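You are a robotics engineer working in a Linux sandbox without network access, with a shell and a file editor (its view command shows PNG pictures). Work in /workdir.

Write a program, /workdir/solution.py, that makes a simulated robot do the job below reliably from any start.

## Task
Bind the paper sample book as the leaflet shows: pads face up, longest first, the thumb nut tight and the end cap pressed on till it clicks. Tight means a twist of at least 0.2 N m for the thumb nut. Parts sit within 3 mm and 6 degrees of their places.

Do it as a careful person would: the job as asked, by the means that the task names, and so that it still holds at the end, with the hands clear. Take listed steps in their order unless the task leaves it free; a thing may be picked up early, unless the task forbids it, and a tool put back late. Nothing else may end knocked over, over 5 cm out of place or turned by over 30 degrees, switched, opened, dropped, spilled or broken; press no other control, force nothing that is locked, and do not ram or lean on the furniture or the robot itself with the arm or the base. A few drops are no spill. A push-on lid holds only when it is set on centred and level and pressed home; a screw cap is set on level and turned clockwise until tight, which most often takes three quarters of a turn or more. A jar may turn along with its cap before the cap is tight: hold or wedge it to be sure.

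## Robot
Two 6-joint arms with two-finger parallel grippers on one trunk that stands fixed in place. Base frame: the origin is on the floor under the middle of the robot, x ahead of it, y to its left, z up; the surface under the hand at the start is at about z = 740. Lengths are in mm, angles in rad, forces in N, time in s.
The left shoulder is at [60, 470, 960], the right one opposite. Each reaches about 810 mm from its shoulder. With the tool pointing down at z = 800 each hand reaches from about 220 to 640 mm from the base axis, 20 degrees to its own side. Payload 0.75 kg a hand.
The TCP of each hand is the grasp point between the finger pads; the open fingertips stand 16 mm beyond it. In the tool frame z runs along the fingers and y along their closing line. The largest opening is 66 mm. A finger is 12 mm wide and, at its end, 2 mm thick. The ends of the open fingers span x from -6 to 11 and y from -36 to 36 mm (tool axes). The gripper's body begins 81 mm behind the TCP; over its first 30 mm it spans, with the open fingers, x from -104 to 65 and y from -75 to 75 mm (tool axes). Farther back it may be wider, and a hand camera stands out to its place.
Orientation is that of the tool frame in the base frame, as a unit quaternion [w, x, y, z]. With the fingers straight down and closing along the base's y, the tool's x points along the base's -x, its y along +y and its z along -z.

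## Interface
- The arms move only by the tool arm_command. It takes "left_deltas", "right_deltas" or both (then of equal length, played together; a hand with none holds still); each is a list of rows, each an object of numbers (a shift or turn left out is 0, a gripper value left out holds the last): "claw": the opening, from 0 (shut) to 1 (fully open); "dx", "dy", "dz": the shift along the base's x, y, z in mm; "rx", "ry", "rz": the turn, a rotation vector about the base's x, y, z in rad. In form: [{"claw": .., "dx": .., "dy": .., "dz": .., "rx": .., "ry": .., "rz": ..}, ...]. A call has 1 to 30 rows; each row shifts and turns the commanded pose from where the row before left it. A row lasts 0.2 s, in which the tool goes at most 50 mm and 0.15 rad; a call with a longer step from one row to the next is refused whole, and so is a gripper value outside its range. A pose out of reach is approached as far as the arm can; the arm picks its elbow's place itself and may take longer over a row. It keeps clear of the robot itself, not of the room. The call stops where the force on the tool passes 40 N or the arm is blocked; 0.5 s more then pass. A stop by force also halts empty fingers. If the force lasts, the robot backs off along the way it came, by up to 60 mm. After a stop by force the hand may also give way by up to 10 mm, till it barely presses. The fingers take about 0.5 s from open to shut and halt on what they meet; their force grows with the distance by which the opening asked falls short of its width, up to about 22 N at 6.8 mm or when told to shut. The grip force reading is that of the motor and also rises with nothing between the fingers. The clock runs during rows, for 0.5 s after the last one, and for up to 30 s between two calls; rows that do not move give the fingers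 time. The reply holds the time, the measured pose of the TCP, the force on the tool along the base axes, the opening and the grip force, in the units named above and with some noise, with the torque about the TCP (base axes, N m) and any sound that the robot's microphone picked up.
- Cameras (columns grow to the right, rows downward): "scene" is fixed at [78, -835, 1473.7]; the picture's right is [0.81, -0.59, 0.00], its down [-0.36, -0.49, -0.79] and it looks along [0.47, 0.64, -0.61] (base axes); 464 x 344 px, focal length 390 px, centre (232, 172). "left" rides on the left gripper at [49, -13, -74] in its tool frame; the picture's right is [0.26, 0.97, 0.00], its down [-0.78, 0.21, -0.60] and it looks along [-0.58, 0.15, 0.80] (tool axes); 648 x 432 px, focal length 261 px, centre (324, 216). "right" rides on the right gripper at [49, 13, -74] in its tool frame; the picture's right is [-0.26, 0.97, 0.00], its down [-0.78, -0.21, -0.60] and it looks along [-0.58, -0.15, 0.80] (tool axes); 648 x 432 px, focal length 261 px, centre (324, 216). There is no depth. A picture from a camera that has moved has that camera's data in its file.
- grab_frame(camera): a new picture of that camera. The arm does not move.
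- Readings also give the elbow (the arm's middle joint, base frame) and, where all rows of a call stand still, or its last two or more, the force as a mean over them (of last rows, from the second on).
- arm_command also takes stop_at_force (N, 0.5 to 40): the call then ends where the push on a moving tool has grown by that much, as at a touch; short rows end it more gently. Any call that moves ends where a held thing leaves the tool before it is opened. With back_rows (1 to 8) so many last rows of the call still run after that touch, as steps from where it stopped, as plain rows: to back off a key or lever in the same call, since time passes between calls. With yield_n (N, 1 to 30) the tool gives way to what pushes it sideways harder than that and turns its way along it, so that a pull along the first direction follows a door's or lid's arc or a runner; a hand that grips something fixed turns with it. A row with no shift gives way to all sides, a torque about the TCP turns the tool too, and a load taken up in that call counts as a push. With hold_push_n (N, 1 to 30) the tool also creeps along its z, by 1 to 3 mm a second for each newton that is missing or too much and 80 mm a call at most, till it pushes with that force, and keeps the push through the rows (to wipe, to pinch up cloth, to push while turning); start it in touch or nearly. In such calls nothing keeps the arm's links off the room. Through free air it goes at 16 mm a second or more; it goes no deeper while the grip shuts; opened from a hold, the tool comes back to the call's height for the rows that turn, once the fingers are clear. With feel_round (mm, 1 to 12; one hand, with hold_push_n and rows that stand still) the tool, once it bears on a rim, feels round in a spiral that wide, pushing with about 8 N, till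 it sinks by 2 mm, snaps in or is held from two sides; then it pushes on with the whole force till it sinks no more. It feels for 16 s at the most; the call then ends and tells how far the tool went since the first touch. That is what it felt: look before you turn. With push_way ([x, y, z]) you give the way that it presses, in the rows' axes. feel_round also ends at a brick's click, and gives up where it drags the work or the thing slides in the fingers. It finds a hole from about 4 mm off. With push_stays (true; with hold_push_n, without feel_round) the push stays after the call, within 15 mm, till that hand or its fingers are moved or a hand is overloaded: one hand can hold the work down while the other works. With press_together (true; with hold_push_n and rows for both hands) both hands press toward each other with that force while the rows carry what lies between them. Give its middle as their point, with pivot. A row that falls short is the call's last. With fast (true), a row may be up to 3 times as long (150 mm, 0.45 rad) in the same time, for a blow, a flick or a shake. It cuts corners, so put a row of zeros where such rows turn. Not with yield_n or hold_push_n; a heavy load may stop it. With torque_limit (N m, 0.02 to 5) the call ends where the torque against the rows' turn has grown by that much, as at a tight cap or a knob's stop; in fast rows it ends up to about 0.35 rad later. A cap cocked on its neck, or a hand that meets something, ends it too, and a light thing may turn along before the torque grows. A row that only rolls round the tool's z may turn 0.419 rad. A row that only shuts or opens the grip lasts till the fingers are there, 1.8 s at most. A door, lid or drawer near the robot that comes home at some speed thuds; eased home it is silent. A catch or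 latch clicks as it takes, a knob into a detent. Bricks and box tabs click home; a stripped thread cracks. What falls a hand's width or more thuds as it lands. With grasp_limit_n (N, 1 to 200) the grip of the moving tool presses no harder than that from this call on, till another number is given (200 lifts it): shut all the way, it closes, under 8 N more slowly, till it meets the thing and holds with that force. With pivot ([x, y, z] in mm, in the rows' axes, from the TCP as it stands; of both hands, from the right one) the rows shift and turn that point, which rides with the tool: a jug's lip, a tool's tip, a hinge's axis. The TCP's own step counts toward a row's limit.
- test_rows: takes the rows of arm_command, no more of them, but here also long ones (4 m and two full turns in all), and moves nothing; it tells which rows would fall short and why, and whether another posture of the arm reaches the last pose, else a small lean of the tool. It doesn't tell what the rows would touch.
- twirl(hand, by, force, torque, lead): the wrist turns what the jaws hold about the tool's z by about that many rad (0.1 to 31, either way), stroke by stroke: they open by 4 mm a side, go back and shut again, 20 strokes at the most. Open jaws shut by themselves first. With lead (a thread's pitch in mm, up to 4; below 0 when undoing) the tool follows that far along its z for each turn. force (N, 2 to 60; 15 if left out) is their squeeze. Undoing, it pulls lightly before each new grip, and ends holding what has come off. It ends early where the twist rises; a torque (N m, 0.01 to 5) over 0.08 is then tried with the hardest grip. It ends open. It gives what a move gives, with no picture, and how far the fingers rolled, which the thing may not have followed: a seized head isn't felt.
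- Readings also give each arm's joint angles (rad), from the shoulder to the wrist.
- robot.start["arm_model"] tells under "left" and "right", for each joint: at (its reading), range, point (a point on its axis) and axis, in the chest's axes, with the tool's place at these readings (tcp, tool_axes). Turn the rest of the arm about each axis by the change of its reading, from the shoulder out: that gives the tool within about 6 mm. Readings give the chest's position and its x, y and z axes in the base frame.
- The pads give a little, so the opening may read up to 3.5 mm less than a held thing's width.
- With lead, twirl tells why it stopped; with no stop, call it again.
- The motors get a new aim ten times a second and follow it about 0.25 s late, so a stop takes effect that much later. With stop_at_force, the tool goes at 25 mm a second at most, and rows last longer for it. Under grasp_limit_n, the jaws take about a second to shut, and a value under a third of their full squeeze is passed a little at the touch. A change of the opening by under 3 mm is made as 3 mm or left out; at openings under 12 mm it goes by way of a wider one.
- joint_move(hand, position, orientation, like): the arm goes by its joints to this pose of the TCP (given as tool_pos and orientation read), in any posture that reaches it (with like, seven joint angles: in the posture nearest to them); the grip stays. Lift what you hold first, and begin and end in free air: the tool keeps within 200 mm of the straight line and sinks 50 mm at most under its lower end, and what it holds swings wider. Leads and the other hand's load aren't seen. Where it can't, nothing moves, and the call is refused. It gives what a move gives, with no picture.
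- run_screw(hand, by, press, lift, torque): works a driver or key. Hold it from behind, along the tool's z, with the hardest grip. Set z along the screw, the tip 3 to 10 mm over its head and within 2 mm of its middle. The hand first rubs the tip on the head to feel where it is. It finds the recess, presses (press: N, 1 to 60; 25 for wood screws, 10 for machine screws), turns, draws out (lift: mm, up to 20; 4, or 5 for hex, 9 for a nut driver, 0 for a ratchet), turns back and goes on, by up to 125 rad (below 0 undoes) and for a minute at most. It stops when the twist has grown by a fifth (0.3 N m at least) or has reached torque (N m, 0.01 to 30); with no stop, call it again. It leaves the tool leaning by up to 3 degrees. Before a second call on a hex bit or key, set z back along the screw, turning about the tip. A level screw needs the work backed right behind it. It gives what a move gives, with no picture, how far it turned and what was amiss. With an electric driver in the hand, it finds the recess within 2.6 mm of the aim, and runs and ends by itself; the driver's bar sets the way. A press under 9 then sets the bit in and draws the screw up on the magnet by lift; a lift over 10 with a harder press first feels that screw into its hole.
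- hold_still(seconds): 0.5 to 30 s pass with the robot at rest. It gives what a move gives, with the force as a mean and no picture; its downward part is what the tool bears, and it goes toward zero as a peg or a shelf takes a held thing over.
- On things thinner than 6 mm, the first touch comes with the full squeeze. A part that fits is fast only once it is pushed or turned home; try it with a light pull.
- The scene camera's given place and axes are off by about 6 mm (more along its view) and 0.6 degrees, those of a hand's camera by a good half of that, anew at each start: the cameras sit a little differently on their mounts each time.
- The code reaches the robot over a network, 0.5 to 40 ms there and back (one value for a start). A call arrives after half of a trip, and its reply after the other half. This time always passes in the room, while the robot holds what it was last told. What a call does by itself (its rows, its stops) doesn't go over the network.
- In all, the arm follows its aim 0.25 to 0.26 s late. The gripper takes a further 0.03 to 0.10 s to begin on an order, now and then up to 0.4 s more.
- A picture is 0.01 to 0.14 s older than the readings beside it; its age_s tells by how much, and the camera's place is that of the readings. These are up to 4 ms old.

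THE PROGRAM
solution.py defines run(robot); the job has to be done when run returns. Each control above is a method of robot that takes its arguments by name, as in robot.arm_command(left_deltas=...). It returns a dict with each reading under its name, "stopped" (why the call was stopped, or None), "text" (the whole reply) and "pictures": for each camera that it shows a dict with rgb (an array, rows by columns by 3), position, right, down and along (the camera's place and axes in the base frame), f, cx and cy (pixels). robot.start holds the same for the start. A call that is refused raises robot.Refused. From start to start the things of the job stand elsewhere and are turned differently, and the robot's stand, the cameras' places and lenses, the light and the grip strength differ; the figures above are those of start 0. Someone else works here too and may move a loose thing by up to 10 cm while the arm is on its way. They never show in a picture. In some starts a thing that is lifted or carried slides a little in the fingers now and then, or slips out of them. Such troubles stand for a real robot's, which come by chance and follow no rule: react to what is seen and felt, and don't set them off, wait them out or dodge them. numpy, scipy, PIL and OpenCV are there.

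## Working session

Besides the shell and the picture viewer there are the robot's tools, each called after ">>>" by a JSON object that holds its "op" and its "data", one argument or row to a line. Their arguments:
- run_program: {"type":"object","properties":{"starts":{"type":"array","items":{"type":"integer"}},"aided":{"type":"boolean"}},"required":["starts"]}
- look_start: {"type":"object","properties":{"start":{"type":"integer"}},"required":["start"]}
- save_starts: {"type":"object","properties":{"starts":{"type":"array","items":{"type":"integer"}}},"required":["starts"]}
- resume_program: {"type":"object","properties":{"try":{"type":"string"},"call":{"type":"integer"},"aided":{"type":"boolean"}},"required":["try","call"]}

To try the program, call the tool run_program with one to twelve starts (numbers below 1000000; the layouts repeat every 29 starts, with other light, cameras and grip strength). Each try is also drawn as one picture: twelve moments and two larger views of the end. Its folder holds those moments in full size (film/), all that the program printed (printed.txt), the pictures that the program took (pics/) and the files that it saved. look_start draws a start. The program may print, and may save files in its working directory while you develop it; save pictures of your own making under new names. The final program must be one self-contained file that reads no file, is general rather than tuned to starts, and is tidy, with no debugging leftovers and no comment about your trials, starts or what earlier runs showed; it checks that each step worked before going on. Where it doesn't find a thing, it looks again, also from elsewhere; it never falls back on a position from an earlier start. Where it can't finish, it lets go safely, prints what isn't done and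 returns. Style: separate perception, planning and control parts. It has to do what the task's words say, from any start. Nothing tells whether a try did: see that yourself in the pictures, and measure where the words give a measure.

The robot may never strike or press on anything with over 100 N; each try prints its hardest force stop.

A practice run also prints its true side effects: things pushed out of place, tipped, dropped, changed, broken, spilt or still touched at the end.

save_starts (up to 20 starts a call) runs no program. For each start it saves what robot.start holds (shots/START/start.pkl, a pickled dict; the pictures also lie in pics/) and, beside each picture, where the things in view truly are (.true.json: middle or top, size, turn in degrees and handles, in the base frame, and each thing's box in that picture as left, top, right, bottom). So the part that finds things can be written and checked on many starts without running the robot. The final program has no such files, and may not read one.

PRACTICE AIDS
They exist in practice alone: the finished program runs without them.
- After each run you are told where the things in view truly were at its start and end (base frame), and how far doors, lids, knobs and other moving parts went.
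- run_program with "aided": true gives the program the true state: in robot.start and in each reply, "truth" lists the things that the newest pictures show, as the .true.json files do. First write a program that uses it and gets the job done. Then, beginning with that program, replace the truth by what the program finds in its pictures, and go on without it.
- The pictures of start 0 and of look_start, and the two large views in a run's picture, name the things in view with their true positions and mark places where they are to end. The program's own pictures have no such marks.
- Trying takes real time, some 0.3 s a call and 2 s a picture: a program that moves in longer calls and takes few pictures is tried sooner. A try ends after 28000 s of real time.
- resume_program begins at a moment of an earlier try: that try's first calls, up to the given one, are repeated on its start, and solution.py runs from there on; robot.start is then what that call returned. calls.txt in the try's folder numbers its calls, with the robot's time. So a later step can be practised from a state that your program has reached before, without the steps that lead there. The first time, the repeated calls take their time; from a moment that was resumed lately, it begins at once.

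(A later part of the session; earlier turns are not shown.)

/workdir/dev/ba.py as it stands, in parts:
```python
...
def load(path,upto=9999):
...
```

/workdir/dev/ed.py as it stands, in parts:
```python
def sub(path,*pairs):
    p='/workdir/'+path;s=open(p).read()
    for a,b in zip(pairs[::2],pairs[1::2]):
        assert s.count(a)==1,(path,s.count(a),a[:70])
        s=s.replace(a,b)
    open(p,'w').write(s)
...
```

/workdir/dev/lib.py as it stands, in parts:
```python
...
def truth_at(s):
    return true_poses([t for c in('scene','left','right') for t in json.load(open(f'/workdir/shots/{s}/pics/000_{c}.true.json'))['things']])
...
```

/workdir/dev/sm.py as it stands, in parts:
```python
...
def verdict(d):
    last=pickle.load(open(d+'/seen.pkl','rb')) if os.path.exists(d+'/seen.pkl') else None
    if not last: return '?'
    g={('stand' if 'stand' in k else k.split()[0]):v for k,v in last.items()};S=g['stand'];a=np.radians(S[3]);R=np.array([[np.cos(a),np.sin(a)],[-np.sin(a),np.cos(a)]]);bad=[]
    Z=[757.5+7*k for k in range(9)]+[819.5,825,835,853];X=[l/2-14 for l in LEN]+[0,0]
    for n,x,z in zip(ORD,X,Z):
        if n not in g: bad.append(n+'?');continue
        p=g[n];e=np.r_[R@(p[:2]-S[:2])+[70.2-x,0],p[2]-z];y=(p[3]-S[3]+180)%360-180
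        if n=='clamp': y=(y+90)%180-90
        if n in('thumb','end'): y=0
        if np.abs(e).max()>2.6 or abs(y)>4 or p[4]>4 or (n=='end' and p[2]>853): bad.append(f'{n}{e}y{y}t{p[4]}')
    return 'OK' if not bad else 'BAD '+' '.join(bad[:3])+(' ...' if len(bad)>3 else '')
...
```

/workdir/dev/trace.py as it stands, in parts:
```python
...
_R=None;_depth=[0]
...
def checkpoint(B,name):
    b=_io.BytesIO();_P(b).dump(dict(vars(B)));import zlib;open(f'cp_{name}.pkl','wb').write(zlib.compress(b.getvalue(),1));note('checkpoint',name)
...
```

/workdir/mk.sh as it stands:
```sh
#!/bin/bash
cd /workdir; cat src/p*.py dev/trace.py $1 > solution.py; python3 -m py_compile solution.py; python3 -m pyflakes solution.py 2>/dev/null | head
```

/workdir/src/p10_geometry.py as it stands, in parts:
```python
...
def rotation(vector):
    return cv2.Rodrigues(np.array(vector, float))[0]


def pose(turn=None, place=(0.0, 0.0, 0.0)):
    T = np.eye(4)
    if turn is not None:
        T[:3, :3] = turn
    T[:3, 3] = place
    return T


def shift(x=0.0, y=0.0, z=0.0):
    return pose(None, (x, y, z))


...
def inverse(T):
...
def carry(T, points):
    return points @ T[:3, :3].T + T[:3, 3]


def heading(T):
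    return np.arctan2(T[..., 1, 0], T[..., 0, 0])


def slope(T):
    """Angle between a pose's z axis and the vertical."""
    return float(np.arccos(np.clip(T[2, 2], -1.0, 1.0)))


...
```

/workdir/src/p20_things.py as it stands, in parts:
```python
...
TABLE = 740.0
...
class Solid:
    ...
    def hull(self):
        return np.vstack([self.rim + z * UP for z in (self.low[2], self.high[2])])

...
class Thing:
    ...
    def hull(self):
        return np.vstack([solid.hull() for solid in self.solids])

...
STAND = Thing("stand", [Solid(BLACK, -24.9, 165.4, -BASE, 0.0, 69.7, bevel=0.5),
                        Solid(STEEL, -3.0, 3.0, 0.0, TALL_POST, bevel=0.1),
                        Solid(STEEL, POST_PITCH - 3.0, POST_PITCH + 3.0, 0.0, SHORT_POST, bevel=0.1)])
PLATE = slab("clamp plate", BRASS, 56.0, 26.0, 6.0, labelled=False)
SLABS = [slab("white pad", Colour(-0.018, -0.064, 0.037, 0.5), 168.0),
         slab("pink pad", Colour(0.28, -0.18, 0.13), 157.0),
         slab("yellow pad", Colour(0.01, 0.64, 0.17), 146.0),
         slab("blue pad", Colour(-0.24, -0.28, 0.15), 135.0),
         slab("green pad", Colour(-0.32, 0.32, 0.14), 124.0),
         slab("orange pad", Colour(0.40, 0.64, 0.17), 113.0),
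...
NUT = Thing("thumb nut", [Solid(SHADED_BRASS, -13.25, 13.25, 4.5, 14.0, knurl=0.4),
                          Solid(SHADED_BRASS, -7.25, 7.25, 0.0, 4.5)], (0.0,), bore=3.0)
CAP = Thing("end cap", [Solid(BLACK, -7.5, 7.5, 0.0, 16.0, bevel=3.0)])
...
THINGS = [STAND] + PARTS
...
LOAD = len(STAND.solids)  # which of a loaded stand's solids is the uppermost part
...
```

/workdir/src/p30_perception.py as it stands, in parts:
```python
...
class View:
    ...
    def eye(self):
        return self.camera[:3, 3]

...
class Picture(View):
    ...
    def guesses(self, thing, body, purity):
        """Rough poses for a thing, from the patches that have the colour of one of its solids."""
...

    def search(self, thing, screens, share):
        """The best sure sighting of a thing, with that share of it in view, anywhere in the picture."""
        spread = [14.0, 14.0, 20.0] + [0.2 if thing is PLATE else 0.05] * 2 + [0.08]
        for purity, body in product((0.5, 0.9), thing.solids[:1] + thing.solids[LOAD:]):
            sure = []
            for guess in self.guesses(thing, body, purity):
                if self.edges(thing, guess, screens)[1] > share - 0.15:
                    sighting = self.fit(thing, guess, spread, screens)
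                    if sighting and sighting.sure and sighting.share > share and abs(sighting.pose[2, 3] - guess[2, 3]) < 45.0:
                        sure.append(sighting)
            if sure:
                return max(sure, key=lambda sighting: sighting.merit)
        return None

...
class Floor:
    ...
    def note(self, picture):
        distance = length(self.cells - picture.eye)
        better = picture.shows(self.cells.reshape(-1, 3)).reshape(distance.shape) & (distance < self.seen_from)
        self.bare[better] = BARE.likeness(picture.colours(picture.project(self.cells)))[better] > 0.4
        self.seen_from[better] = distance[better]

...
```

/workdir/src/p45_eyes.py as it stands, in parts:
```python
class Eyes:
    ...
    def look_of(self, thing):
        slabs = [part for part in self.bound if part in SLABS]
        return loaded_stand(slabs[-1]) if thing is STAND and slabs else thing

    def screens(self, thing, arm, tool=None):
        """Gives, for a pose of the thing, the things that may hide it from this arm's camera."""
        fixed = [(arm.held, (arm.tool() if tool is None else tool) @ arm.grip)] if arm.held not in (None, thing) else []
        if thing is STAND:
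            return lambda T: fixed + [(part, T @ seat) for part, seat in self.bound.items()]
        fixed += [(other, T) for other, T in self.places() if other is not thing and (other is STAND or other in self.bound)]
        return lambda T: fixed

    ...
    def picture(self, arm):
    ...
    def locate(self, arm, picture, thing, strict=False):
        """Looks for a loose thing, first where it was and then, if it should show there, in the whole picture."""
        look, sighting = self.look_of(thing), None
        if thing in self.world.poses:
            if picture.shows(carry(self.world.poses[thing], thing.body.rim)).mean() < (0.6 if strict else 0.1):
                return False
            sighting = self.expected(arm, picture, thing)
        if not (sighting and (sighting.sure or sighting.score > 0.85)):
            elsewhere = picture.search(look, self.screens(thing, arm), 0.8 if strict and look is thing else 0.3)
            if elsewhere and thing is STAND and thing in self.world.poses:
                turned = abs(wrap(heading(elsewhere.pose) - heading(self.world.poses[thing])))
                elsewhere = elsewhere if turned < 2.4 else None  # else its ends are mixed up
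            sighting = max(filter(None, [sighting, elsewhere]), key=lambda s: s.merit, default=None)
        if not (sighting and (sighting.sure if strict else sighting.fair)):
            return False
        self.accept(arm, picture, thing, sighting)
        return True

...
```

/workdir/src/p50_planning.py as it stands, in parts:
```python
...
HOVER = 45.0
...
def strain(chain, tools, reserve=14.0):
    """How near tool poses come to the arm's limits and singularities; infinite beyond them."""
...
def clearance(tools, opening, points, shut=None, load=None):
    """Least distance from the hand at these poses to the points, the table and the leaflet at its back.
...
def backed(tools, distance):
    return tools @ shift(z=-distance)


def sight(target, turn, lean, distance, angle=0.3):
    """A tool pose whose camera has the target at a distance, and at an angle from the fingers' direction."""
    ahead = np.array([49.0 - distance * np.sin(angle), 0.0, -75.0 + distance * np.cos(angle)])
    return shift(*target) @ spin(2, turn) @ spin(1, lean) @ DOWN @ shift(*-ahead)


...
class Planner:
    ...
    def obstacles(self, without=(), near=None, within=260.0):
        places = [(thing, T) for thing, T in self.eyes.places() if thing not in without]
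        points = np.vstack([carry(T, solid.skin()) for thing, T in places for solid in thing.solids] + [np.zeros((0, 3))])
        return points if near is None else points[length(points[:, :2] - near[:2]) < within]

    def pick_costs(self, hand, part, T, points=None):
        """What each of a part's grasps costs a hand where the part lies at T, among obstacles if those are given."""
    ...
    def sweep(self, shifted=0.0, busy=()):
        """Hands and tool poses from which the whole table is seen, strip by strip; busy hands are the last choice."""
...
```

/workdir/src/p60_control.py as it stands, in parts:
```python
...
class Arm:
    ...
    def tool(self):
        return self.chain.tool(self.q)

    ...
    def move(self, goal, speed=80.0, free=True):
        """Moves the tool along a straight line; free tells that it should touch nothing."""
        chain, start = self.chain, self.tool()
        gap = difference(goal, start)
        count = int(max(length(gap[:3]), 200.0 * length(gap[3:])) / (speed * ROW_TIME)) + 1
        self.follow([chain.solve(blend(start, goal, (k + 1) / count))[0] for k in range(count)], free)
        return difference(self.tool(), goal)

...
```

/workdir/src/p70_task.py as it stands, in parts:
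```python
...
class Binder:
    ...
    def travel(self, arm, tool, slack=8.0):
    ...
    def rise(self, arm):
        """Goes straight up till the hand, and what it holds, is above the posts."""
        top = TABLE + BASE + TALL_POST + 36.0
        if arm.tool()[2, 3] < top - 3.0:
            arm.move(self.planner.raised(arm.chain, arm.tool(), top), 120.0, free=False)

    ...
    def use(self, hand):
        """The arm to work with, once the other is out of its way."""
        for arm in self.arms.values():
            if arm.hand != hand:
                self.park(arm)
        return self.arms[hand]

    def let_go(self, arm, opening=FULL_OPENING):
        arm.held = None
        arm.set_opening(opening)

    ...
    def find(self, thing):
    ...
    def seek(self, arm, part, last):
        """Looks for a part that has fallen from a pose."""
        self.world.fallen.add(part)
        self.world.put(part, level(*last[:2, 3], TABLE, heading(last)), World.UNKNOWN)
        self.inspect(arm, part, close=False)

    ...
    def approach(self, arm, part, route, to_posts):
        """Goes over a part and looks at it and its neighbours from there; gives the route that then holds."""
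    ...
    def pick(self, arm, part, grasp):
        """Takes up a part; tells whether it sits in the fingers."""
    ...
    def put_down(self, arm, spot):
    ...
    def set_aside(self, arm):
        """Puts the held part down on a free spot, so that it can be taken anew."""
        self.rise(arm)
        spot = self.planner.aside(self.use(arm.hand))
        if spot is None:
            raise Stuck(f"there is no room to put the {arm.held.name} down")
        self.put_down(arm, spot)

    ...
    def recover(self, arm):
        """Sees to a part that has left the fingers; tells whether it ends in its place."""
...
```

```bash
cd /workdir; cat src/p70_task.py
```

```text
# =============================================================================
# The job: each step is tried, checked, and tried again where it went wrong.
# =============================================================================

PARKED = {"left": shift(290.0, 500.0, 1000.0) @ DOWN, "right": shift(290.0, -500.0, 1000.0) @ DOWN}
STROKE = 1.5 * np.pi  # an odd number of quarter turns, so that each new grip centres the nut the other way
TIGHT = 0.3  # N m; half as much again as is asked for, since the readings are rough


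class Stuck(Exception):
    """The job cannot go on."""


class Binder:
    def __init__(self, robot):
        start = robot.start
        self.robot = robot
        self.world = World({hand: Chain(start["arm_model"][hand], start["chest position"]) for hand in PARKED})
        self.arms = {hand: Arm(robot, hand, self.world) for hand in PARKED}
        self.eyes = Eyes(robot, self.world, self.arms)
        self.planner = Planner(self.world, self.eyes)
        self.to_do = list(PARTS)

    # ----- getting about -----

    def travel(self, arm, tool, slack=8.0):
        for _ in range(3):
            if all(arm.swing(q) for q in self.planner.path(arm, arm.chain.solve(tool)[0])):
                if length(difference(arm.tool(), tool)[:3]) > slack:
                    arm.move(tool, 120.0, free=False)
                return
            arm.move(self.planner.raised(arm.chain, arm.tool(), arm.tool()[2, 3] + 50.0), free=False)
        raise Stuck(f"the {arm.hand} arm's way is blocked")

    def rise(self, arm):
        """Goes straight up till the hand, and what it holds, is above the posts."""
        top = TABLE + BASE + TALL_POST + 36.0
        if arm.tool()[2, 3] < top - 3.0:
            arm.move(self.planner.raised(arm.chain, arm.tool(), top), 120.0, free=False)

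    def park(self, arm):
        if length(arm.tool()[:3, 3] - PARKED[arm.hand][:3, 3]) > 60.0:
            self.travel(arm, PARKED[arm.hand], 50.0)

    def use(self, hand):
        """The arm to work with, once the other is out of its way."""
        for arm in self.arms.values():
            if arm.hand != hand:
                self.park(arm)
        return self.arms[hand]

    def let_go(self, arm, opening=FULL_OPENING):
        arm.held = None
        arm.set_opening(opening)

    # ----- finding things -----

    def sweep(self, wanted, shifted=0.0, whole=False):
        """Looks over the table, strip by strip, till the wanted things are found."""
        taken = []
        for hand, tool in self.planner.sweep(shifted, [arm.hand for arm in self.arms.values() if arm.held]):
            arm = self.use(hand)
            self.travel(arm, tool, 50.0)
            picture = self.eyes.picture(arm)
            self.eyes.survey(arm, picture, THINGS)
            taken += [] if arm.held else [(arm, arm.q, picture)]
            if not whole and all(thing in self.world.poses for thing in wanted):
                break
        for arm, q, picture in taken:
            picture.camera = arm.chain.tool(q) @ self.world.mounts[arm.hand]
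            self.eyes.floor.note(picture)

    def find(self, thing):
        for shifted in (0.0, 60.0, -45.0):
            if thing not in self.world.poses:
                self.sweep([thing], shifted)
            if thing not in self.world.poses and thing is not STAND:
                self.world.fallen.add(thing)
        if thing not in self.world.poses:
            raise Stuck(f"the {thing.name} is nowhere to be seen")

    def looks(self, arm, thing, near=None, close=True):
        """Pictures that show a thing: a close one, then two from farther off and from different sides."""
        if not arm.held and arm.opening < FULL_OPENING - 5.0:
            arm.set_opening(FULL_OPENING)
        tried = []
        for wide in (False, True, True)[not close:]:
            views = [T for T in self.planner.views(arm, thing, near, wide=wide)
                     if all(length(difference(T, other)[3:]) > 0.9 for other in tried)]
            if views:
                tried += views[:wide]
                self.travel(arm, views[0])
                picture = self.eyes.picture(arm)
                if self.eyes.locate(arm, picture, thing, strict=wide):
                    yield picture

    def inspect(self, arm, thing, near=None, close=True):
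        """A picture that shows a thing; without one, the thing counts as lost."""
        picture = next(self.looks(arm, thing, near, close), None)
        if picture is None:
            self.world.forget(thing)
        return picture

    def seek(self, arm, part, last):
        """Looks for a part that has fallen from a pose."""
        self.world.fallen.add(part)
        self.world.put(part, level(*last[:2, 3], TABLE, heading(last)), World.UNKNOWN)
        self.inspect(arm, part, close=False)

    # ----- moving things -----

    def haul(self, arm, goal):
        """Moves against a drag, which makes the soft arm trail."""
        trail = arm.move(goal, 40.0, free=False)[:2]
        if 3.0 < length(trail) < 25.0:
            arm.move(shift(*-trail) @ goal, 40.0, free=False)

    def bring_stand(self):
        """Makes sure that a hand reaches the posts."""
        for _ in range(5):
            self.find(STAND)
            if any(self.planner.can_bind(hand, self.world.poses[STAND]) for hand in self.arms):
                return
            plan = self.planner.drag()
            if plan is None:
                break
            arm = self.use(plan[0])
            if self.inspect(arm, STAND, plan[1]):
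                plan = self.planner.drag()
                if plan and plan[0] == arm.hand:
                    self.drag_stand(arm, *plan[1:])
        raise Stuck("the stand's posts are out of reach")

    def drag_stand(self, arm, tool, step, end):
        arm.set_opening(24.0)
        self.travel(arm, backed(tool, HOVER))
        self.straddle(arm, tool)
        arm.set_opening(0.0)
        if arm.opening > POST.size[0] / 2:
            self.haul(arm, shift(*step) @ arm.tool())
            self.world.put(STAND, end, [5.0, 5.0, 1.0, 0.01, 0.01, 0.5])
        arm.set_opening(24.0)
        arm.move(backed(arm.tool(), HOVER), free=False)
        self.inspect(arm, STAND)

    def look_round(self, arm, part, near):
        """A picture of a part, in which its neighbours and the rests about it are found too."""
        picture = self.inspect(arm, part, near)
        if picture:
            self.eyes.survey(arm, picture, [thing for thing in self.world.poses if thing is not part])
            self.eyes.rails = picture.rails()
        return picture

    def pull(self, part, waiting):
        """Slides a part to where it can be taken, with the fingertips on its top."""
        touch = self.planner.fingertips_on(part)
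        if touch is None:
            raise Stuck(f"the {part.name} is out of reach")
        arm, before = self.use(touch[0]), self.world.poses[part]
        if not self.look_round(arm, part, touch[1]) or length(difference(self.world.poses[part], before)[:2]) > 20.0:
            return
        plan = self.planner.pull(part, waiting)
        if plan and plan.blocker:
            self.attempt(plan.blocker, (*waiting, part))
        elif plan and plan.hand == arm.hand:
            arm.set_opening(20.0)
            self.travel(arm, shift(z=25.0) @ plan.tool)
            arm.move(shift(z=8.0) @ plan.tool, 50.0)
            arm.move(shift(z=-3.0) @ plan.tool, 30.0, free=False)
            self.haul(arm, shift(*plan.step) @ shift(z=-9.0) @ plan.tool)
            arm.move(shift(z=30.0) @ arm.tool(), free=False)
            self.world.put(part, shift(*plan.step) @ self.world.poses[part], [8.0, 8.0, 1.0, 0.01, 0.01, 0.1])
            self.planner.setbacks.pop(part, None)
            self.inspect(arm, part)

    def approach(self, arm, part, route, to_posts):
        """Goes over a part and looks at it and its neighbours from there; gives the route that then holds."""
        if not self.look_round(arm, part, self.world.poses[part] @ route.grasp.tool):
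            return None
        for _ in range(3):
            route = self.planner.route(part, [arm.hand], to_posts, route.grasp)
            if route is None:
                break
            hover = backed(self.world.poses[part] @ route.grasp.tool, HOVER)
            gap = difference(hover, arm.tool())
            if length(gap[:3]) < 25.0 and length(gap[3:]) < 0.2:
                break
            self.travel(arm, hover)
            if not self.eyes.locate(arm, self.eyes.picture(arm), part):
                break
        return route

    def straddle(self, arm, tool):
        """Brings the open fingers down round a part; tells whether they got there."""
        arm.move(backed(tool, 14.0))
        for _ in range(3):
            if length(arm.move(backed(tool, 7.0), 40.0)[:2]) < 2.0:
                break
        high = arm.move(tool, 30.0, free=False)[2]
        if high > 1.0:
            arm.lower(min(high, 6.0))
        return (arm.tool() - tool)[2, 3] < 3.5

    def pick(self, arm, part, grasp):
        """Takes up a part; tells whether it sits in the fingers."""
        lay = self.world.poses[part]
        tool = lay @ grasp.tool
        if grasp.opening < arm.opening - 3.0:
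            arm.set_opening(grasp.opening)
        if self.straddle(arm, tool):
            arm.set_opening(0.0)
            if -2.5 < grasp.width - arm.opening < 5.0:
                self.world.forget(part)
                self.world.floors[part] = TABLE
                arm.held, arm.grip = part, inverse(arm.tool()) @ lay
                arm.grip[1, 3] = inverse(grasp.tool)[1, 3]
                arm.move(self.planner.lifted(arm), free=False)
                if self.eyes.measure_grip(arm, self.eyes.picture(arm)) or part.body.round:
                    self.planner.setbacks.pop(part, None)
                    return True
                arm.move(tool, 40.0, free=False)
            self.let_go(arm, grasp.opening)
        arm.move(backed(tool, HOVER), free=False)
        self.world.put(part, lay, [8.0] * 3 + [0.1] * 3)
        self.planner.setbacks.setdefault(part, []).append(grasp)
        return False

    def put_down(self, arm, spot):
        part = arm.held
        self.travel(arm, shift(z=35.0) @ spot @ inverse(arm.grip))
        self.eyes.measure_grip(arm, self.eyes.picture(arm))
        arm.move(shift(z=10.0) @ spot @ inverse(arm.grip))
        arm.move(shift(z=0.3) @ spot @ inverse(arm.grip), 30.0, free=False)
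        self.world.put(part, arm.tool() @ arm.grip, [3.0] * 3 + [0.03] * 3)
        self.let_go(arm, arm.opening + 20.0)
        arm.move(backed(arm.tool(), HOVER), free=False)
        if slope(spot) > 0.1 or part in self.world.fallen:
            self.seek(arm, part, spot)

    def set_aside(self, arm):
        """Puts the held part down on a free spot, so that it can be taken anew."""
        self.rise(arm)
        spot = self.planner.aside(self.use(arm.hand))
        if spot is None:
            raise Stuck(f"there is no room to put the {arm.held.name} down")
        self.put_down(arm, spot)

    # ----- binding -----

    def over_posts(self, arm, height, aside=(0.0, 0.0), turn=0.0):
        """The tool pose that has the held part in line with the posts, at a height over the base."""
        seat = self.world.poses[STAND] @ level(*aside, height, turn)
        if arm.held.body.round:
            return self.planner.upright(arm.hand, seat[:3, 3], 0.0) @ shift(*-arm.grip[:3, 3])
        return seat @ inverse(arm.grip)

    def offset(self, arm):
        """The held part's pose in the stand's frame."""
        return inverse(self.world.poses[STAND]) @ arm.tool() @ arm.grip

    def on_post(self, arm, height=TALL_POST - 2.3, hole=0):
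        """Whether the tall post passes through the held part, and one of its holes is below a height."""
        T = self.offset(arm)
        return (length(T[:2, 3]) < min(9.0, 0.45 * arm.held.size[1]) and slope(T) < 0.2
                and T[2, 3] + hole * POST_PITCH * T[2, 0] < height)

    def reached(self, arm, height, hole=0):
        """Looks whether the held part has got down the posts to a height, and where that has left the stand."""
        picture = self.eyes.picture(arm)
        self.eyes.measure_grip(arm, picture)
        self.eyes.follow_stand(arm, picture, self.offset(arm)[:2, 3] * self.on_post(arm))
        return self.on_post(arm, height + 2.2, hole)

    def aim(self, arm):
        """Sees the stand and the held part in one picture, from just beside the posts; tells whether it can go on."""
        for attempt in range(6):
            tools = np.array([self.over_posts(arm, TALL_POST + high, far * way[:2])
                              for high in (22.0, 36.0) for far in (14.0, 28.0, 45.0, 70.0) for way in circle(8)])
            views = self.planner.views(arm, STAND, self.over_posts(arm, TALL_POST), tools)
            if not views:
                break
            self.travel(arm, views[attempt % len(views)], 5.0)
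            picture = self.eyes.picture(arm)
            self.eyes.measure_grip(arm, picture)
            if self.eyes.confirm(arm, picture, STAND):
                ends = [self.over_posts(arm, z) for z in (TALL_POST + 8.0, release_height(arm.held, arm.grip))]
                return np.isfinite(strain(arm.chain, np.array(ends), 8.0)).all()
            if attempt % 2:
                helper = next(hand for hand in self.arms if hand != arm.hand)
                self.inspect(self.use(helper), STAND, close=False)
                self.find(STAND)
                self.use(arm.hand)
        return False

    def line_up(self, arm):
        """Brings the held part to where a turn of the shoulder alone sets it on the tall post."""
        goal, hole = self.over_posts(arm, TALL_POST), arm.grip[:3, 3]
        q = arm.chain.solve(goal)[0]
        q[1] += 8.0 / arm.chain.jacobian(q)[2, 1]
        low = TALL_POST + 8.0 - self.offset(arm)[2, 3]
        if low > 0.0:
            arm.move(shift(z=low + 4.0) @ arm.tool(), free=False)
        arm.move(arm.chain.tool(q), 60.0)
        for allowed in np.linspace(0.5, 1.0, 5):
            wrist = arm.turns_to(goal, hole) * [0, 0, 0, 1, 1, 1]
            miss = length(arm.chain.jacobian(arm.q)[:3] @ wrist)
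            if miss > 3.5 or self.offset(arm)[2, 3] < TALL_POST + 2.5:
                arm.move(arm.chain.tool(q), 30.0)
            elif miss > allowed:
                arm.turn(wrist)
            else:
                break

    def mounted(self, arm):
        """Whether the held part looks to be on the tall post and, but for the cap, slides on down it."""
        if not self.reached(arm, TALL_POST - 4.5):
            return False
        if arm.held is CAP or self.on_post(arm, TALL_POST - 10.0):
            return True
        return arm.move(self.over_posts(arm, TALL_POST - 14.0), 40.0, free=False)[2] < 7.5

    def mount(self, arm):
        """Gets the held part's hole onto the tall post: by sight, and by feel where that is not enough."""
        for _ in range(3):
            if not self.aim(arm):
                return False
            self.line_up(arm)
            arm.lower(self.offset(arm)[2, 3] - TALL_POST + 4.5)
            short = self.offset(arm)[2, 3] - TALL_POST
            if short > 0.8:  # the joint's friction has held it back
                arm.lower(2.0 * short + 9.0)
            if self.mounted(arm):
                return True
            arm.feel_round()
            if self.mounted(arm):
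                return True
            self.rise(arm)
        return False

    def thread(self, arm):
        """Brings a pad, the cover or the plate from the tall post's tip down both posts."""
        past, aside = SHORT_POST - 4.5, np.zeros(2)
        for turn in (0.0, 0.0, 0.02, -0.02, 0.04, -0.04):
            if self.on_post(arm, past, 1):
                break
            arm.move(self.over_posts(arm, SHORT_POST + 4.0, aside, turn), 50.0, free=False)
            arm.move(self.over_posts(arm, SHORT_POST - 7.0, aside, turn), 20.0, free=False)
            if self.reached(arm, past, 1):
                break
            if not self.on_post(arm):
                return False
            aside = -0.6 * self.offset(arm)[:2, 3]
        else:
            return False
        arm.move(self.over_posts(arm, release_height(arm.held, arm.grip)), 50.0, free=False)
        return True

    def slip_on(self, arm):
        """Brings the nut down to just over the thread."""
        if not self.on_post(arm, THREAD_START + 12.0):
            arm.move(self.over_posts(arm, THREAD_START + 2.0), 30.0, free=False)
        return True

    def press_on(self, arm):
        """Presses the cap home, harder and harder till it clicks."""
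        arm.lower(max(0.0, self.offset(arm)[2, 3] - SEATS[CAP]))
        for force in (10.0, 16.0, 23.0, 30.0):
            if "snap" not in arm.heard:
                arm.press(force)
        return "snap" in arm.heard

    def regrip(self, arm, nut):
        """Shuts the fingers on the nut where it is seen near a guess, in the stand's frame; gives that pose."""
        for _ in range(3):
            picture = self.eyes.picture(arm)
            self.eyes.follow_stand(arm, picture)
            seen = self.eyes.on_stand(arm, picture, NUT, nut, [2.0, 2.0, 3.0] + [0.005] * 3)
            nut = nut if seen is None else shift(*seen[:3, 3])
            goal = self.planner.upright(arm.hand, carry(self.world.poses[STAND] @ nut, NUT_GRIP * UP), arm.q[5])
            if np.abs(difference(goal, arm.tool())[:3]).max() < 1.5:
                break
            arm.move(goal, 30.0)
        arm.relax(0.3)
        arm.set_opening(0.0)
        return nut if NUT.size[0] - arm.opening < 8.0 else None

    def stroke(self, arm, friction):
        """Turns the nut clockwise through one stroke, in small steps while it bears; tells whether it is tight."""
        while arm.q[5] < STROKE / 2 - 0.1 and not arm.roll(STROKE / 2 - arm.q[5], torque_limit=0.12):
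            twists = []
            while arm.q[5] < STROKE / 2 + 0.45 and (len(twists) < 4 or np.mean(twists[-4:]) > 0.1):
                arm.roll(0.03)
                twists.append(arm.twist() - friction)
                if sum(twists[-3:]) / 3 > TIGHT or sum(twists[-12:]) / 12 > 0.8 * TIGHT:
                    return True
                if len(twists) > 30:
                    return False
        return False

    def tighten(self, arm):
        """Screws down the nut that lies loose on the thread; tells whether it was there."""
        nut, frictions = shift(z=THREAD_START), []
        for _ in range(20):
            arm.relax()
            arm.roll(-STROKE / 2 - arm.q[5], 0.4)
            frictions.append(-arm.twist())
            nut = self.regrip(arm, nut)
            tight = nut is not None and self.stroke(arm, max(0.0, np.mean(frictions)))
            seated = tight and nut[2, 3] < SEATS[NUT] + 2.5
            if tight and not seated:  # it binds on the thread: back off and start it anew
                arm.roll(-STROKE / 2 - arm.q[5])
            self.let_go(arm, NUT.size[0] + 18.0)
            if seated or nut is None:
                return seated
        raise Stuck("the thumb nut does not get tight")

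    def check_seat(self, arm, part):
        """Looks whether a pad, the cover or the plate lies in its place on the stand."""
        seat = self.eyes.bound[part]
        for picture in self.looks(arm, STAND):
            seen = self.eyes.on_stand(arm, picture, part, seat, [0.5, 0.5, 2.0, 0.02, 0.02, 0.02])
            if seen is not None:
                miss = difference(seen, seat)
                if length(miss[:2]) < 2.5 and abs(miss[2]) < 3.0 and length(miss[3:]) < 0.08:
                    return True
        return False

    def finish(self, arm):
        """Lets go of a part that is on the posts and sees it home; tells whether it is."""
        part = arm.held
        self.let_go(arm, part.size[1] + 19.0)
        self.eyes.bound[part] = shift(z=SEATS[part])
        home = self.tighten(arm) if part is NUT else part is not CAP or "snap" in arm.heard
        self.rise(arm)
        if home and (part.body.round or self.check_seat(arm, part)):
            return True
        self.world.put(part, self.world.poses[STAND] @ self.eyes.bound.pop(part), World.UNKNOWN)
        self.inspect(arm, part)
        return False

    def recover(self, arm):
        """Sees to a part that has left the fingers; tells whether it ends in its place."""
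        if STAND in self.world.poses and self.on_post(arm):
            return self.finish(arm)
        part, last = arm.held, arm.tool() @ arm.grip
        self.let_go(arm)
        self.seek(arm, part, last)
        return False

    def attempt(self, part, waiting=()):
        """Takes a part one stage on: nearer, to a handier spot, or to its place; tells whether it is there.

        Where other parts are waiting for it to be out of their way, it goes to a free spot only.
        """
        self.bring_stand()
        self.find(part)
        route = self.planner.route(part, list(self.arms), not waiting)
        if route is None:
            self.pull(part, waiting)
            return False
        arm = self.use(route.hand)
        route = self.approach(arm, part, route, not waiting)
        if route is None or not self.pick(arm, part, route.grasp):
            return False
        if route.spot is not None:
            self.put_down(arm, route.spot)
            return False
        arm.heard = ""
        if self.mount(arm) and {NUT: self.slip_on, CAP: self.press_on}.get(part, self.thread)(arm):
            return self.finish(arm)
        self.set_aside(arm)
        return False

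    def bind(self, part):
        for _ in range(16):
            try:
                home = self.attempt(part)
            except Dropped as drop:
                home = self.recover(*drop.args)
            if home:
                return
        raise Stuck(f"the {part.name} would not go on")

    def work(self):
        self.sweep(THINGS, whole=True)
        while self.to_do:
            self.bind(self.to_do[0])
            del self.to_do[0]

    def withdraw(self):
        """Puts down what is still held and takes the hands away."""
        for arm in self.arms.values():
            with suppress(Stuck, Dropped):
                if arm.held:
                    self.set_aside(arm)
            with suppress(Stuck, Dropped):
                self.rise(arm)
                self.park(arm)


def run(robot):
    binder = Binder(robot)
    try:
        binder.work()
    except Stuck as trouble:
        print(f"Stopped, because {trouble}. Not done: {', '.join(part.name for part in binder.to_do)}.")
    else:
        print("The book is bound.")
    finally:
        binder.withdraw()
```

```bash
cd /workdir/dev; cat ed.py; cat lib.py; cat replay.py; cat g2.py; python3 - <<'E'
import pickle
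L=pickle.load(open('/workdir/runs/026_start13/log.pkl','rb'))
for t in L[-3][2].get('truth',[])[:3]: print(t)
for k in (779,790,800):
  for t in L[k][2].get('truth',[]):
    if 'nut' in t['name']: print(k,t)
E
```

```text
def sub(path,*pairs):
    p='/workdir/'+path;s=open(p).read()
    for a,b in zip(pairs[::2],pairs[1::2]):
        assert s.count(a)==1,(path,s.count(a),a[:70])
        s=s.replace(a,b)
    open(p,'w').write(s)
def between(path,a,b,new):
    p='/workdir/'+path;s=open(p).read();assert s.count(a)==1,(s.count(a),a);i=s.index(a);j=s.index(b,i+len(a)) if b else len(s);open(p,'w').write(s[:i]+new+s[j:])
import glob,pickle,json,sys,time
for _f in sorted(glob.glob(__import__('os').environ.get('SRC','/workdir/src')+'/p*.py')): exec(compile(open(_f).read(),_f,'exec'))
np.set_printoptions(precision=2,suppress=True,linewidth=170)
def qT(r,h):
    q=r[h+'_orientation'];return pose(Rotation.from_quat([q[1],q[2],q[3],q[0]]).as_matrix(),r[h+'_tool_pos'])
def camT(p): return from_axes([p['right'],p['down'],p['along']],p['position'])
def start(s): return pickle.load(open(f'/workdir/shots/{s}/start.pkl','rb'))
def true_poses(things):
    out={}
    for t in things:
        for th in THINGS:
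            if t['name'].split()[0]==th.name.split()[0] or (th is STAND and 'stand' in t['name']):
                T=level(*t['centre'],np.radians(t['yaw']))@shift(-th.body.middle[0]);T[2,3]=t['foot_top_z'][0]-th.body.low[2];out[th]=T
    return out
def truth_at(s):
    return true_poses([t for c in('scene','left','right') for t in json.load(open(f'/workdir/shots/{s}/pics/000_{c}.true.json'))['things']])
def draw(pic,sights,scale=2,mask=True):
    im=np.clip(pic.image*170,0,255).astype(np.uint8)
    if mask: im[pic.clear==0,2]=np.maximum(im[pic.clear==0,2],80)
    im=cv2.resize(im,None,fx=scale,fy=scale,interpolation=cv2.INTER_CUBIC)[:,:,::-1].copy()
    for f in sights:
        if f is None: continue
        for u,m in zip(pic.project(carry(f.pose,f.edges.points)),f.matched):
            cv2.circle(im,tuple(np.round((u+.5)*scale-.5).astype(int).tolist()),1,(0,255,0) if m else (0,0,255),-1)
    return im
def sheet(ims,cols,out='/workdir/v/m.png'):
    ims=list(ims)
    while len(ims)%cols: ims.append(ims[0]*0)
    cv2.imwrite(out,np.vstack([np.hstack(ims[i:i+cols]) for i in range(0,len(ims),cols)]))
"""replay a logged run through the current sources; hooks may be added by the importer"""
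from lib import *
import lib,os
class Done(BaseException): pass
class Fake:
    class Refused(Exception): pass
    def __init__(s,run,stop=10**9):
        s.L=pickle.load(open(f'/workdir/runs/{run}/log.pkl','rb'));s.i=0;s.start=s.L[0][2];s.stop=stop
    def __getattr__(s,name):
        def call(**kw):
            s.i+=1
            if s.i>=len(s.L) or s.i>s.stop: raise Done
            n,k,r,_=s.L[s.i]
            if n!=name: print('diverged at',s.i,name,n);raise Done
            if isinstance(r,str): raise s.Refused(r)
            return r
        return call
def replay(run,stop=10**9,onpic=None,cp=None):
    import re
    R=Fake(run,stop)
    if cp:
        R.i=int(re.search(r'#(\d+) +checkpoint '+cp,open(f'/workdir/runs/{run}/notes.txt').read()).group(1));B=load_cp(f'{run}/cp_{cp}.pkl',R)
        B.work=lambda:[B.bind(p) for p in PARTS if p not in B.eyes.bound]
    else: B=Binder(R)
    lib.note=lib.checkpoint=lambda *a:None
    if onpic:
        f=B.eyes.picture
        def g(arm,*a,**k):
            p=f(arm,*a,**k);onpic(R.i,B,arm,p);return p
        B.eyes.picture=g
    try: B.work()
    except (Done,Stuck): pass
    return B
import io,zlib
def load_cp(path,R=None):
    class U(pickle.Unpickler):
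        def persistent_load(s,i): return R if i=='R' else None if i=='P' else getattr(lib,i[1:]) if i[0]=='C' else {t.name:t for t in THINGS+[POST]}[i[1:]]
        def find_class(s,m,n): return getattr(lib,n) if n in('World','Arm','Eyes','Chain','Floor','Route','Grasp') else super().find_class(m,n)
    B=Binder.__new__(Binder);vars(B).update(U(io.BytesIO(zlib.decompress(open('/workdir/runs/'+path,'rb').read()))).load());B.planner=Planner(B.world,B.eyes);return B
def at(B,run,i,_c={}):
    """picture i of a run, seen with the state B"""
    if run not in _c: _c[run]=pickle.load(open(f'/workdir/runs/{run}/log.pkl','rb'))
    L=_c[run];hand=L[i][1]['camera'];arm=B.arms[hand]
    j=max(k for k in range(i) if isinstance(L[k][2],dict) and hand+'_tool_pos' in L[k][2]);arm.read(L[j][2])
    class R:
        def grab_frame(s,**k): return L[i][2]
    arm.swaying=False;B.eyes.robot=R();return arm,B.eyes.picture(arm)
from replay import *
ims=[]
def crop(run,cp,i,pt,k=3):
    B=load_cp(f'{run}/cp_{cp}.pkl');arm,p=at(B,run,i)
    u=p.project(np.array(pt,float)).round().astype(int);im=draw(p,[],k,False);im=np.pad(im,((200,200),(200,200),(0,0)));ims.append(im[k*u[1]+50:,k*u[0]+50:][:300,:300])
for run,cp,a,b,pt in[('026_start13','thumb',776,820,(497,-265,752)),('026_start10','clamp',458,470,(296,-342,768))]:
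    L=pickle.load(open(f'/workdir/runs/{run}/log.pkl','rb'))
    for i in range(a,b):
        if L[i][0]=='grab_frame' and not 786<i<806: crop(run,cp,i,pt);print(i)
ims=[i for i in ims if i.shape==(300,300,3)]
sheet(ims,4)
{'name': 'sample book stand', 'centre': [513.0, -78.0, 797.0], 'size': [190.0, 70.0, 114.0], 'yaw': -9.0, 'tilt': 0, 'foot_top_z': [740.0, 854.0]}
{'name': 'white sample pad', 'centre': [514.0, -77.0, 757.0], 'size': [168.0, 48.0, 7.0], 'yaw': -9.0, 'tilt': 0, 'foot_top_z': [754.0, 761.0]}
{'name': 'pink sample pad', 'centre': [509.0, -77.0, 764.0], 'size': [157.0, 48.0, 7.0], 'yaw': -9.0, 'tilt': 0, 'foot_top_z': [761.0, 768.0]}
779 {'name': 'thumb nut', 'centre': [504.0, -261.0, 752.0], 'size': [26.0, 26.0, 14.0], 'yaw': 73.0, 'tilt': 90, 'foot_top_z': [735.0, 769.0]}
790 {'name': 'thumb nut', 'centre': [504.0, -261.0, 752.0], 'size': [26.0, 26.0, 14.0], 'yaw': 73.0, 'tilt': 90, 'foot_top_z': [735.0, 769.0]}
800 {'name': 'thumb nut', 'centre': [504.0, -261.0, 752.0], 'size': [26.0, 26.0, 14.0], 'yaw': 73.0, 'tilt': 90, 'foot_top_z': [735.0, 769.0]}
```

```bash
cd /workdir/dev; python3 - <<'E'
from ed import *
sub('src/p30_perception.py',
'''    def search(self, thing, screens, share):
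        """The best sure sighting of a thing, with that share of it in view, anywhere in the picture."""
        spread = [14.0, 14.0, 20.0] + [0.2 if thing is PLATE else 0.05] * 2 + [0.08]
        for purity, body in product((0.5, 0.9), thing.solids[:1] + thing.solids[LOAD:]):
            sure = []
            for guess in self.guesses(thing, body, purity):
''','''    def search(self, thing, screens, share, fallen):
        """The best sure sighting of a thing, with that share of it in view, anywhere in the picture."""
        stances = thing.stances() if fallen else [np.eye(4)]
        spread = [14.0, 14.0, 20.0] + [0.2 if fallen or thing is PLATE else 0.05] * 2 + [0.25 if fallen else 0.08]
        for purity, body in product((0.5, 0.9), thing.solids[:1] + thing.solids[LOAD:]):
            sure = []
            for guess in (place @ stance for place in self.guesses(thing, body, purity) for stance in stances):
''')
sub('src/p45_eyes.py',
'''        look, sighting = self.look_of(thing), None
''','''        look, sighting, fallen = self.look_of(thing), None, thing in self.world.fallen
''',
'''        if not (sighting and (sighting.sure or sighting.score > 0.85)):
            elsewhere = picture.search(look, self.screens(thing, arm), 0.8 if strict and look is thing else 0.3)
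''','''        if fallen or not (sighting and (sighting.sure or sighting.score > 0.85)):
            elsewhere = picture.search(look, self.screens(thing, arm), 0.8 if strict and look is thing else 0.3, fallen)
''')
sub('dev/sm.py','np.abs(e).max()>2.6','np.abs(e).max()>3.0')
E
grep -n "search(" *.py | head
cat > /workdir/dev/x_tumble.py <<'E'

# ---- harness: tumble parts on purpose and gather pictures ----
def _truth(part):
    for n,c in _R.seen.items():
        if n.split()[0]==part.name.split()[0]: return c
def _throw(s,part,rng,turn,high):
    for _ in range(4):
        s.find(part)
        route=s.planner.route(part,list(s.arms),False)
        if route is None: return False
        arm=s.use(route.hand);route=s.approach(arm,part,route,False)
        if route is None: continue
        g=route.grasp
        cs=s.planner.pick_costs(arm.hand,part,s.world.poses[part],s.planner.obstacles([part]))
        G=s.planner.grasps[part]
        if turn>1.2:
            k=np.argmin(cs+np.array([8*abs(abs(x.tool[2,0])-0.6) for x in G]));g=G[k]
            s.travel(arm,backed(s.world.poses[part]@g.tool,HOVER))
        if s.pick(arm,part,g): break
    else: return False
    spots,costs=s.planner.spots(part,arm.tool());best=None
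    for k in np.argsort(costs)[:400]:
        for sign in(1,-1):
            P=spots[k]@shift(*part.body.middle)@pose(rotation(sign*turn*arm.grip[1,:3]))@shift(*-part.body.middle)
            P=shift(z=TABLE+high-carry(P,part.hull())[:,2].min())@P
            t=P@inverse(arm.grip);c=strain(arm.chain,t)+costs[k]
            if np.isfinite(c) and clearance(t,66.,s.planner.obstacles([part]))[0]>8 and (best is None or c<best[0]): best=c,t
    if best is None: note('no throw');s.set_aside(arm);return False
    s.rise(arm);s.travel(arm,shift(z=40.)@best[1]);s.eyes.picture(arm);arm.move(best[1],free=False);last=arm.tool()@arm.grip
    s.let_go(arm);arm.move(backed(arm.tool(),HOVER),free=False)
    s.seek(arm,part,last);note('THROWN',part,turn,high,'truth',_truth(part),'seen',_pp(s,part))
    return arm
def _pp(s,part):
    T=s.world.poses.get(part)
    return None if T is None else np.r_[carry(T,part.body.middle),np.degrees(heading(T)),np.degrees(slope(T))]
def _gallery(s,arm,part):
    c=_truth(part)[:3];n=0
    for d,turn,lean in[(150,0,0),(150,2,0.3),(200,4,-.3),(200,1,0),(280,3,0),(400,5,0),(130,-1,0.),(130,-2,0.)]:
        t=sight(c,turn,lean,d)
        if np.isfinite(strain(arm.chain,t)) and clearance(t,66.,s.planner.obstacles())[0]>14:
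            s.travel(arm,t);s.eyes.picture(arm);note('GALLERY',part,_truth(part))
def _work(s):
    s.sweep(THINGS,whole=True);s.find(STAND)
    rng=np.random.default_rng(int(abs(s.world.poses[STAND][0,3])))
    for part,turn,high in _PLAN(rng):
        try:
            checkpoint(s,f'{len(_R.log)}')
            arm=_throw(s,part,rng,turn,high)
            if not arm: continue
            checkpoint(s,f'{len(_R.log)}')
            if _GALLERY: _gallery(s,arm,part)
            for _ in range(4):
                if _truth(part)[4]<10 and part in s.world.poses and slope(s.world.poses[part])<.2: break
                s.find(part);route=s.planner.route(part,list(s.arms),False)
                if route is None: note('NOROUTE');break
                arm=s.use(route.hand);route=s.approach(arm,part,route,False);note('LOOKED',part,'truth',_truth(part),'seen',_pp(s,part))
                if route and s.pick(arm,part,route.grasp): s.put_down(arm,route.spot)
                note('RIGHTED?',part,'truth',_truth(part),'seen',_pp(s,part))
        except Dropped as d: s.recover(*d.args)
        except Stuck as e: note('STUCK',str(e))
Binder.work=_work
E
cat x_tumble.py > /tmp/x.py; cat >> /tmp/x.py <<'E'
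_GALLERY=True
def _PLAN(rng):
    return [(NUT,rng.choice([1.57,2.0,1.9]),rng.choice([2,10,30])),(CAP,rng.choice([1.57,1.9]),rng.choice([2,30])),(SLABS[rng.integers(10)],1.9,3.)]
E
cd /workdir; ./mk.sh /tmp/x.py; cd dev; python3 - <<'E'
from lib import *
for s in range(29):
    t=truth_at(s);print(s,[ (k.name.split()[0],t[k][:2,3].round().astype(int).tolist()) for k in (STAND,NUT,CAP) if k in t])
E
```

```text
c1.py:8:    N=open(d+'/notes.txt').read();i0=int(re.search(r'#(\d+) +checkpoint thumb',N).group(1))
c1.py:18:        else: g=p.search(NUT,lambda T:[],.3)
c2.py:9:        m=re.search(r'#(\d+) +checkpoint '+n,N)
h2.py:6:    end=int(re.search(r'#(\d+) +checkpoint white',open(f'/workdir/runs/{run}/notes.txt').read()).group(1))
h4.py:13:    g=B.eyes.expected(arm,p,STAND);s=p.search(B.eyes.look_of(STAND),B.eyes.screens(STAND,arm),.3)
h5.py:8:    else: g=p.search(NUT,lambda T:[],.3)
k1.py:14:            g=p.search(th,lambda T:[])
n1.py:5:    g=p.search(NUT,B.eyes.screens(NUT,arm),0.3);print(i,g.pose[:3,3],g.score,g.marks)
n2.py:5:    i=int(re.search(r'#(\d+)',l).group(1))
r2.py:7:        g2=p.search(STAND,B.eyes.screens(STAND,arm));ims.append(draw(p,[g2],4)[:640,-640:])
0 [('stand', [433, -174]), ('thumb', [603, -182]), ('end', [425, -283])]
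1 [('stand', [526, -208]), ('thumb', [645, 172]), ('end', [624, -121])]
2 [('stand', [397, -77]), ('thumb', [585, -204]), ('end', [598, -156])]
3 [('stand', [635, -14]), ('thumb', [328, 5]), ('end', [576, 49])]
4 [('stand', [504, -255]), ('thumb', [623, -147])]
5 [('stand', [353, -78]), ('thumb', [393, 55]), ('end', [661, -66])]
6 [('stand', [492, 42]), ('thumb', [456, -44]), ('end', [395, 8])]
7 [('stand', [485, -58]), ('thumb', [595, -183])]
8 [('stand', [435, -185]), ('thumb', [626, -119]), ('end', [631, -196])]
9 [('stand', [506, -65]), ('thumb', [600, -44]), ('end', [595, 23])]
10 [('stand', [357, -74]), ('thumb', [628, -86])]
11 [('stand', [484, -35]), ('thumb', [611, -89]), ('end', [631, -36])]
12 [('stand', [452, -144]), ('thumb', [675, -130]), ('end', [350, -446])]
13 [('stand', [444, -67]), ('thumb', [692, -185]), ('end', [524, -469])]
14 [('stand', [456, -149]), ('thumb', [555, -40]), ('end', [362, -110])]
15 [('stand', [305, -122]), ('thumb', [676, -220]), ('end', [402, -193])]
16 [('stand', [526, -211]), ('thumb', [427, 68]), ('end', [364, -436])]
17 [('stand', [502, -157]), ('thumb', [445, -121]), ('end', [367, -443])]
18 [('stand', [490, 51]), ('thumb', [295, -62]), ('end', [579, -71])]
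19 [('stand', [427, 54]), ('thumb', [528, 66])]
20 [('stand', [399, -99]), ('thumb', [604, -84]), ('end', [341, -318])]
21 [('stand', [519, 17]), ('thumb', [605, -46]), ('end', [443, -142])]
22 [('stand', [463, -253]), ('thumb', [654, -149]), ('end', [396, -319])]
23 [('stand', [379, -207]), ('thumb', [699, -257])]
24 [('stand', [601, -114]), ('thumb', [506, -84]), ('end', [383, -49])]
25 [('stand', [447, -269]), ('thumb', [647, -207])]
26 [('stand', [453, 0]), ('thumb', [546, -145]), ('end', [558, -97])]
27 [('stand', [534, -218]), ('thumb', [408, -119]), ('end', [441, -247])]
28 [('stand', [508, -183]), ('thumb', [581, -128]), ('end', [416, -88])]
```

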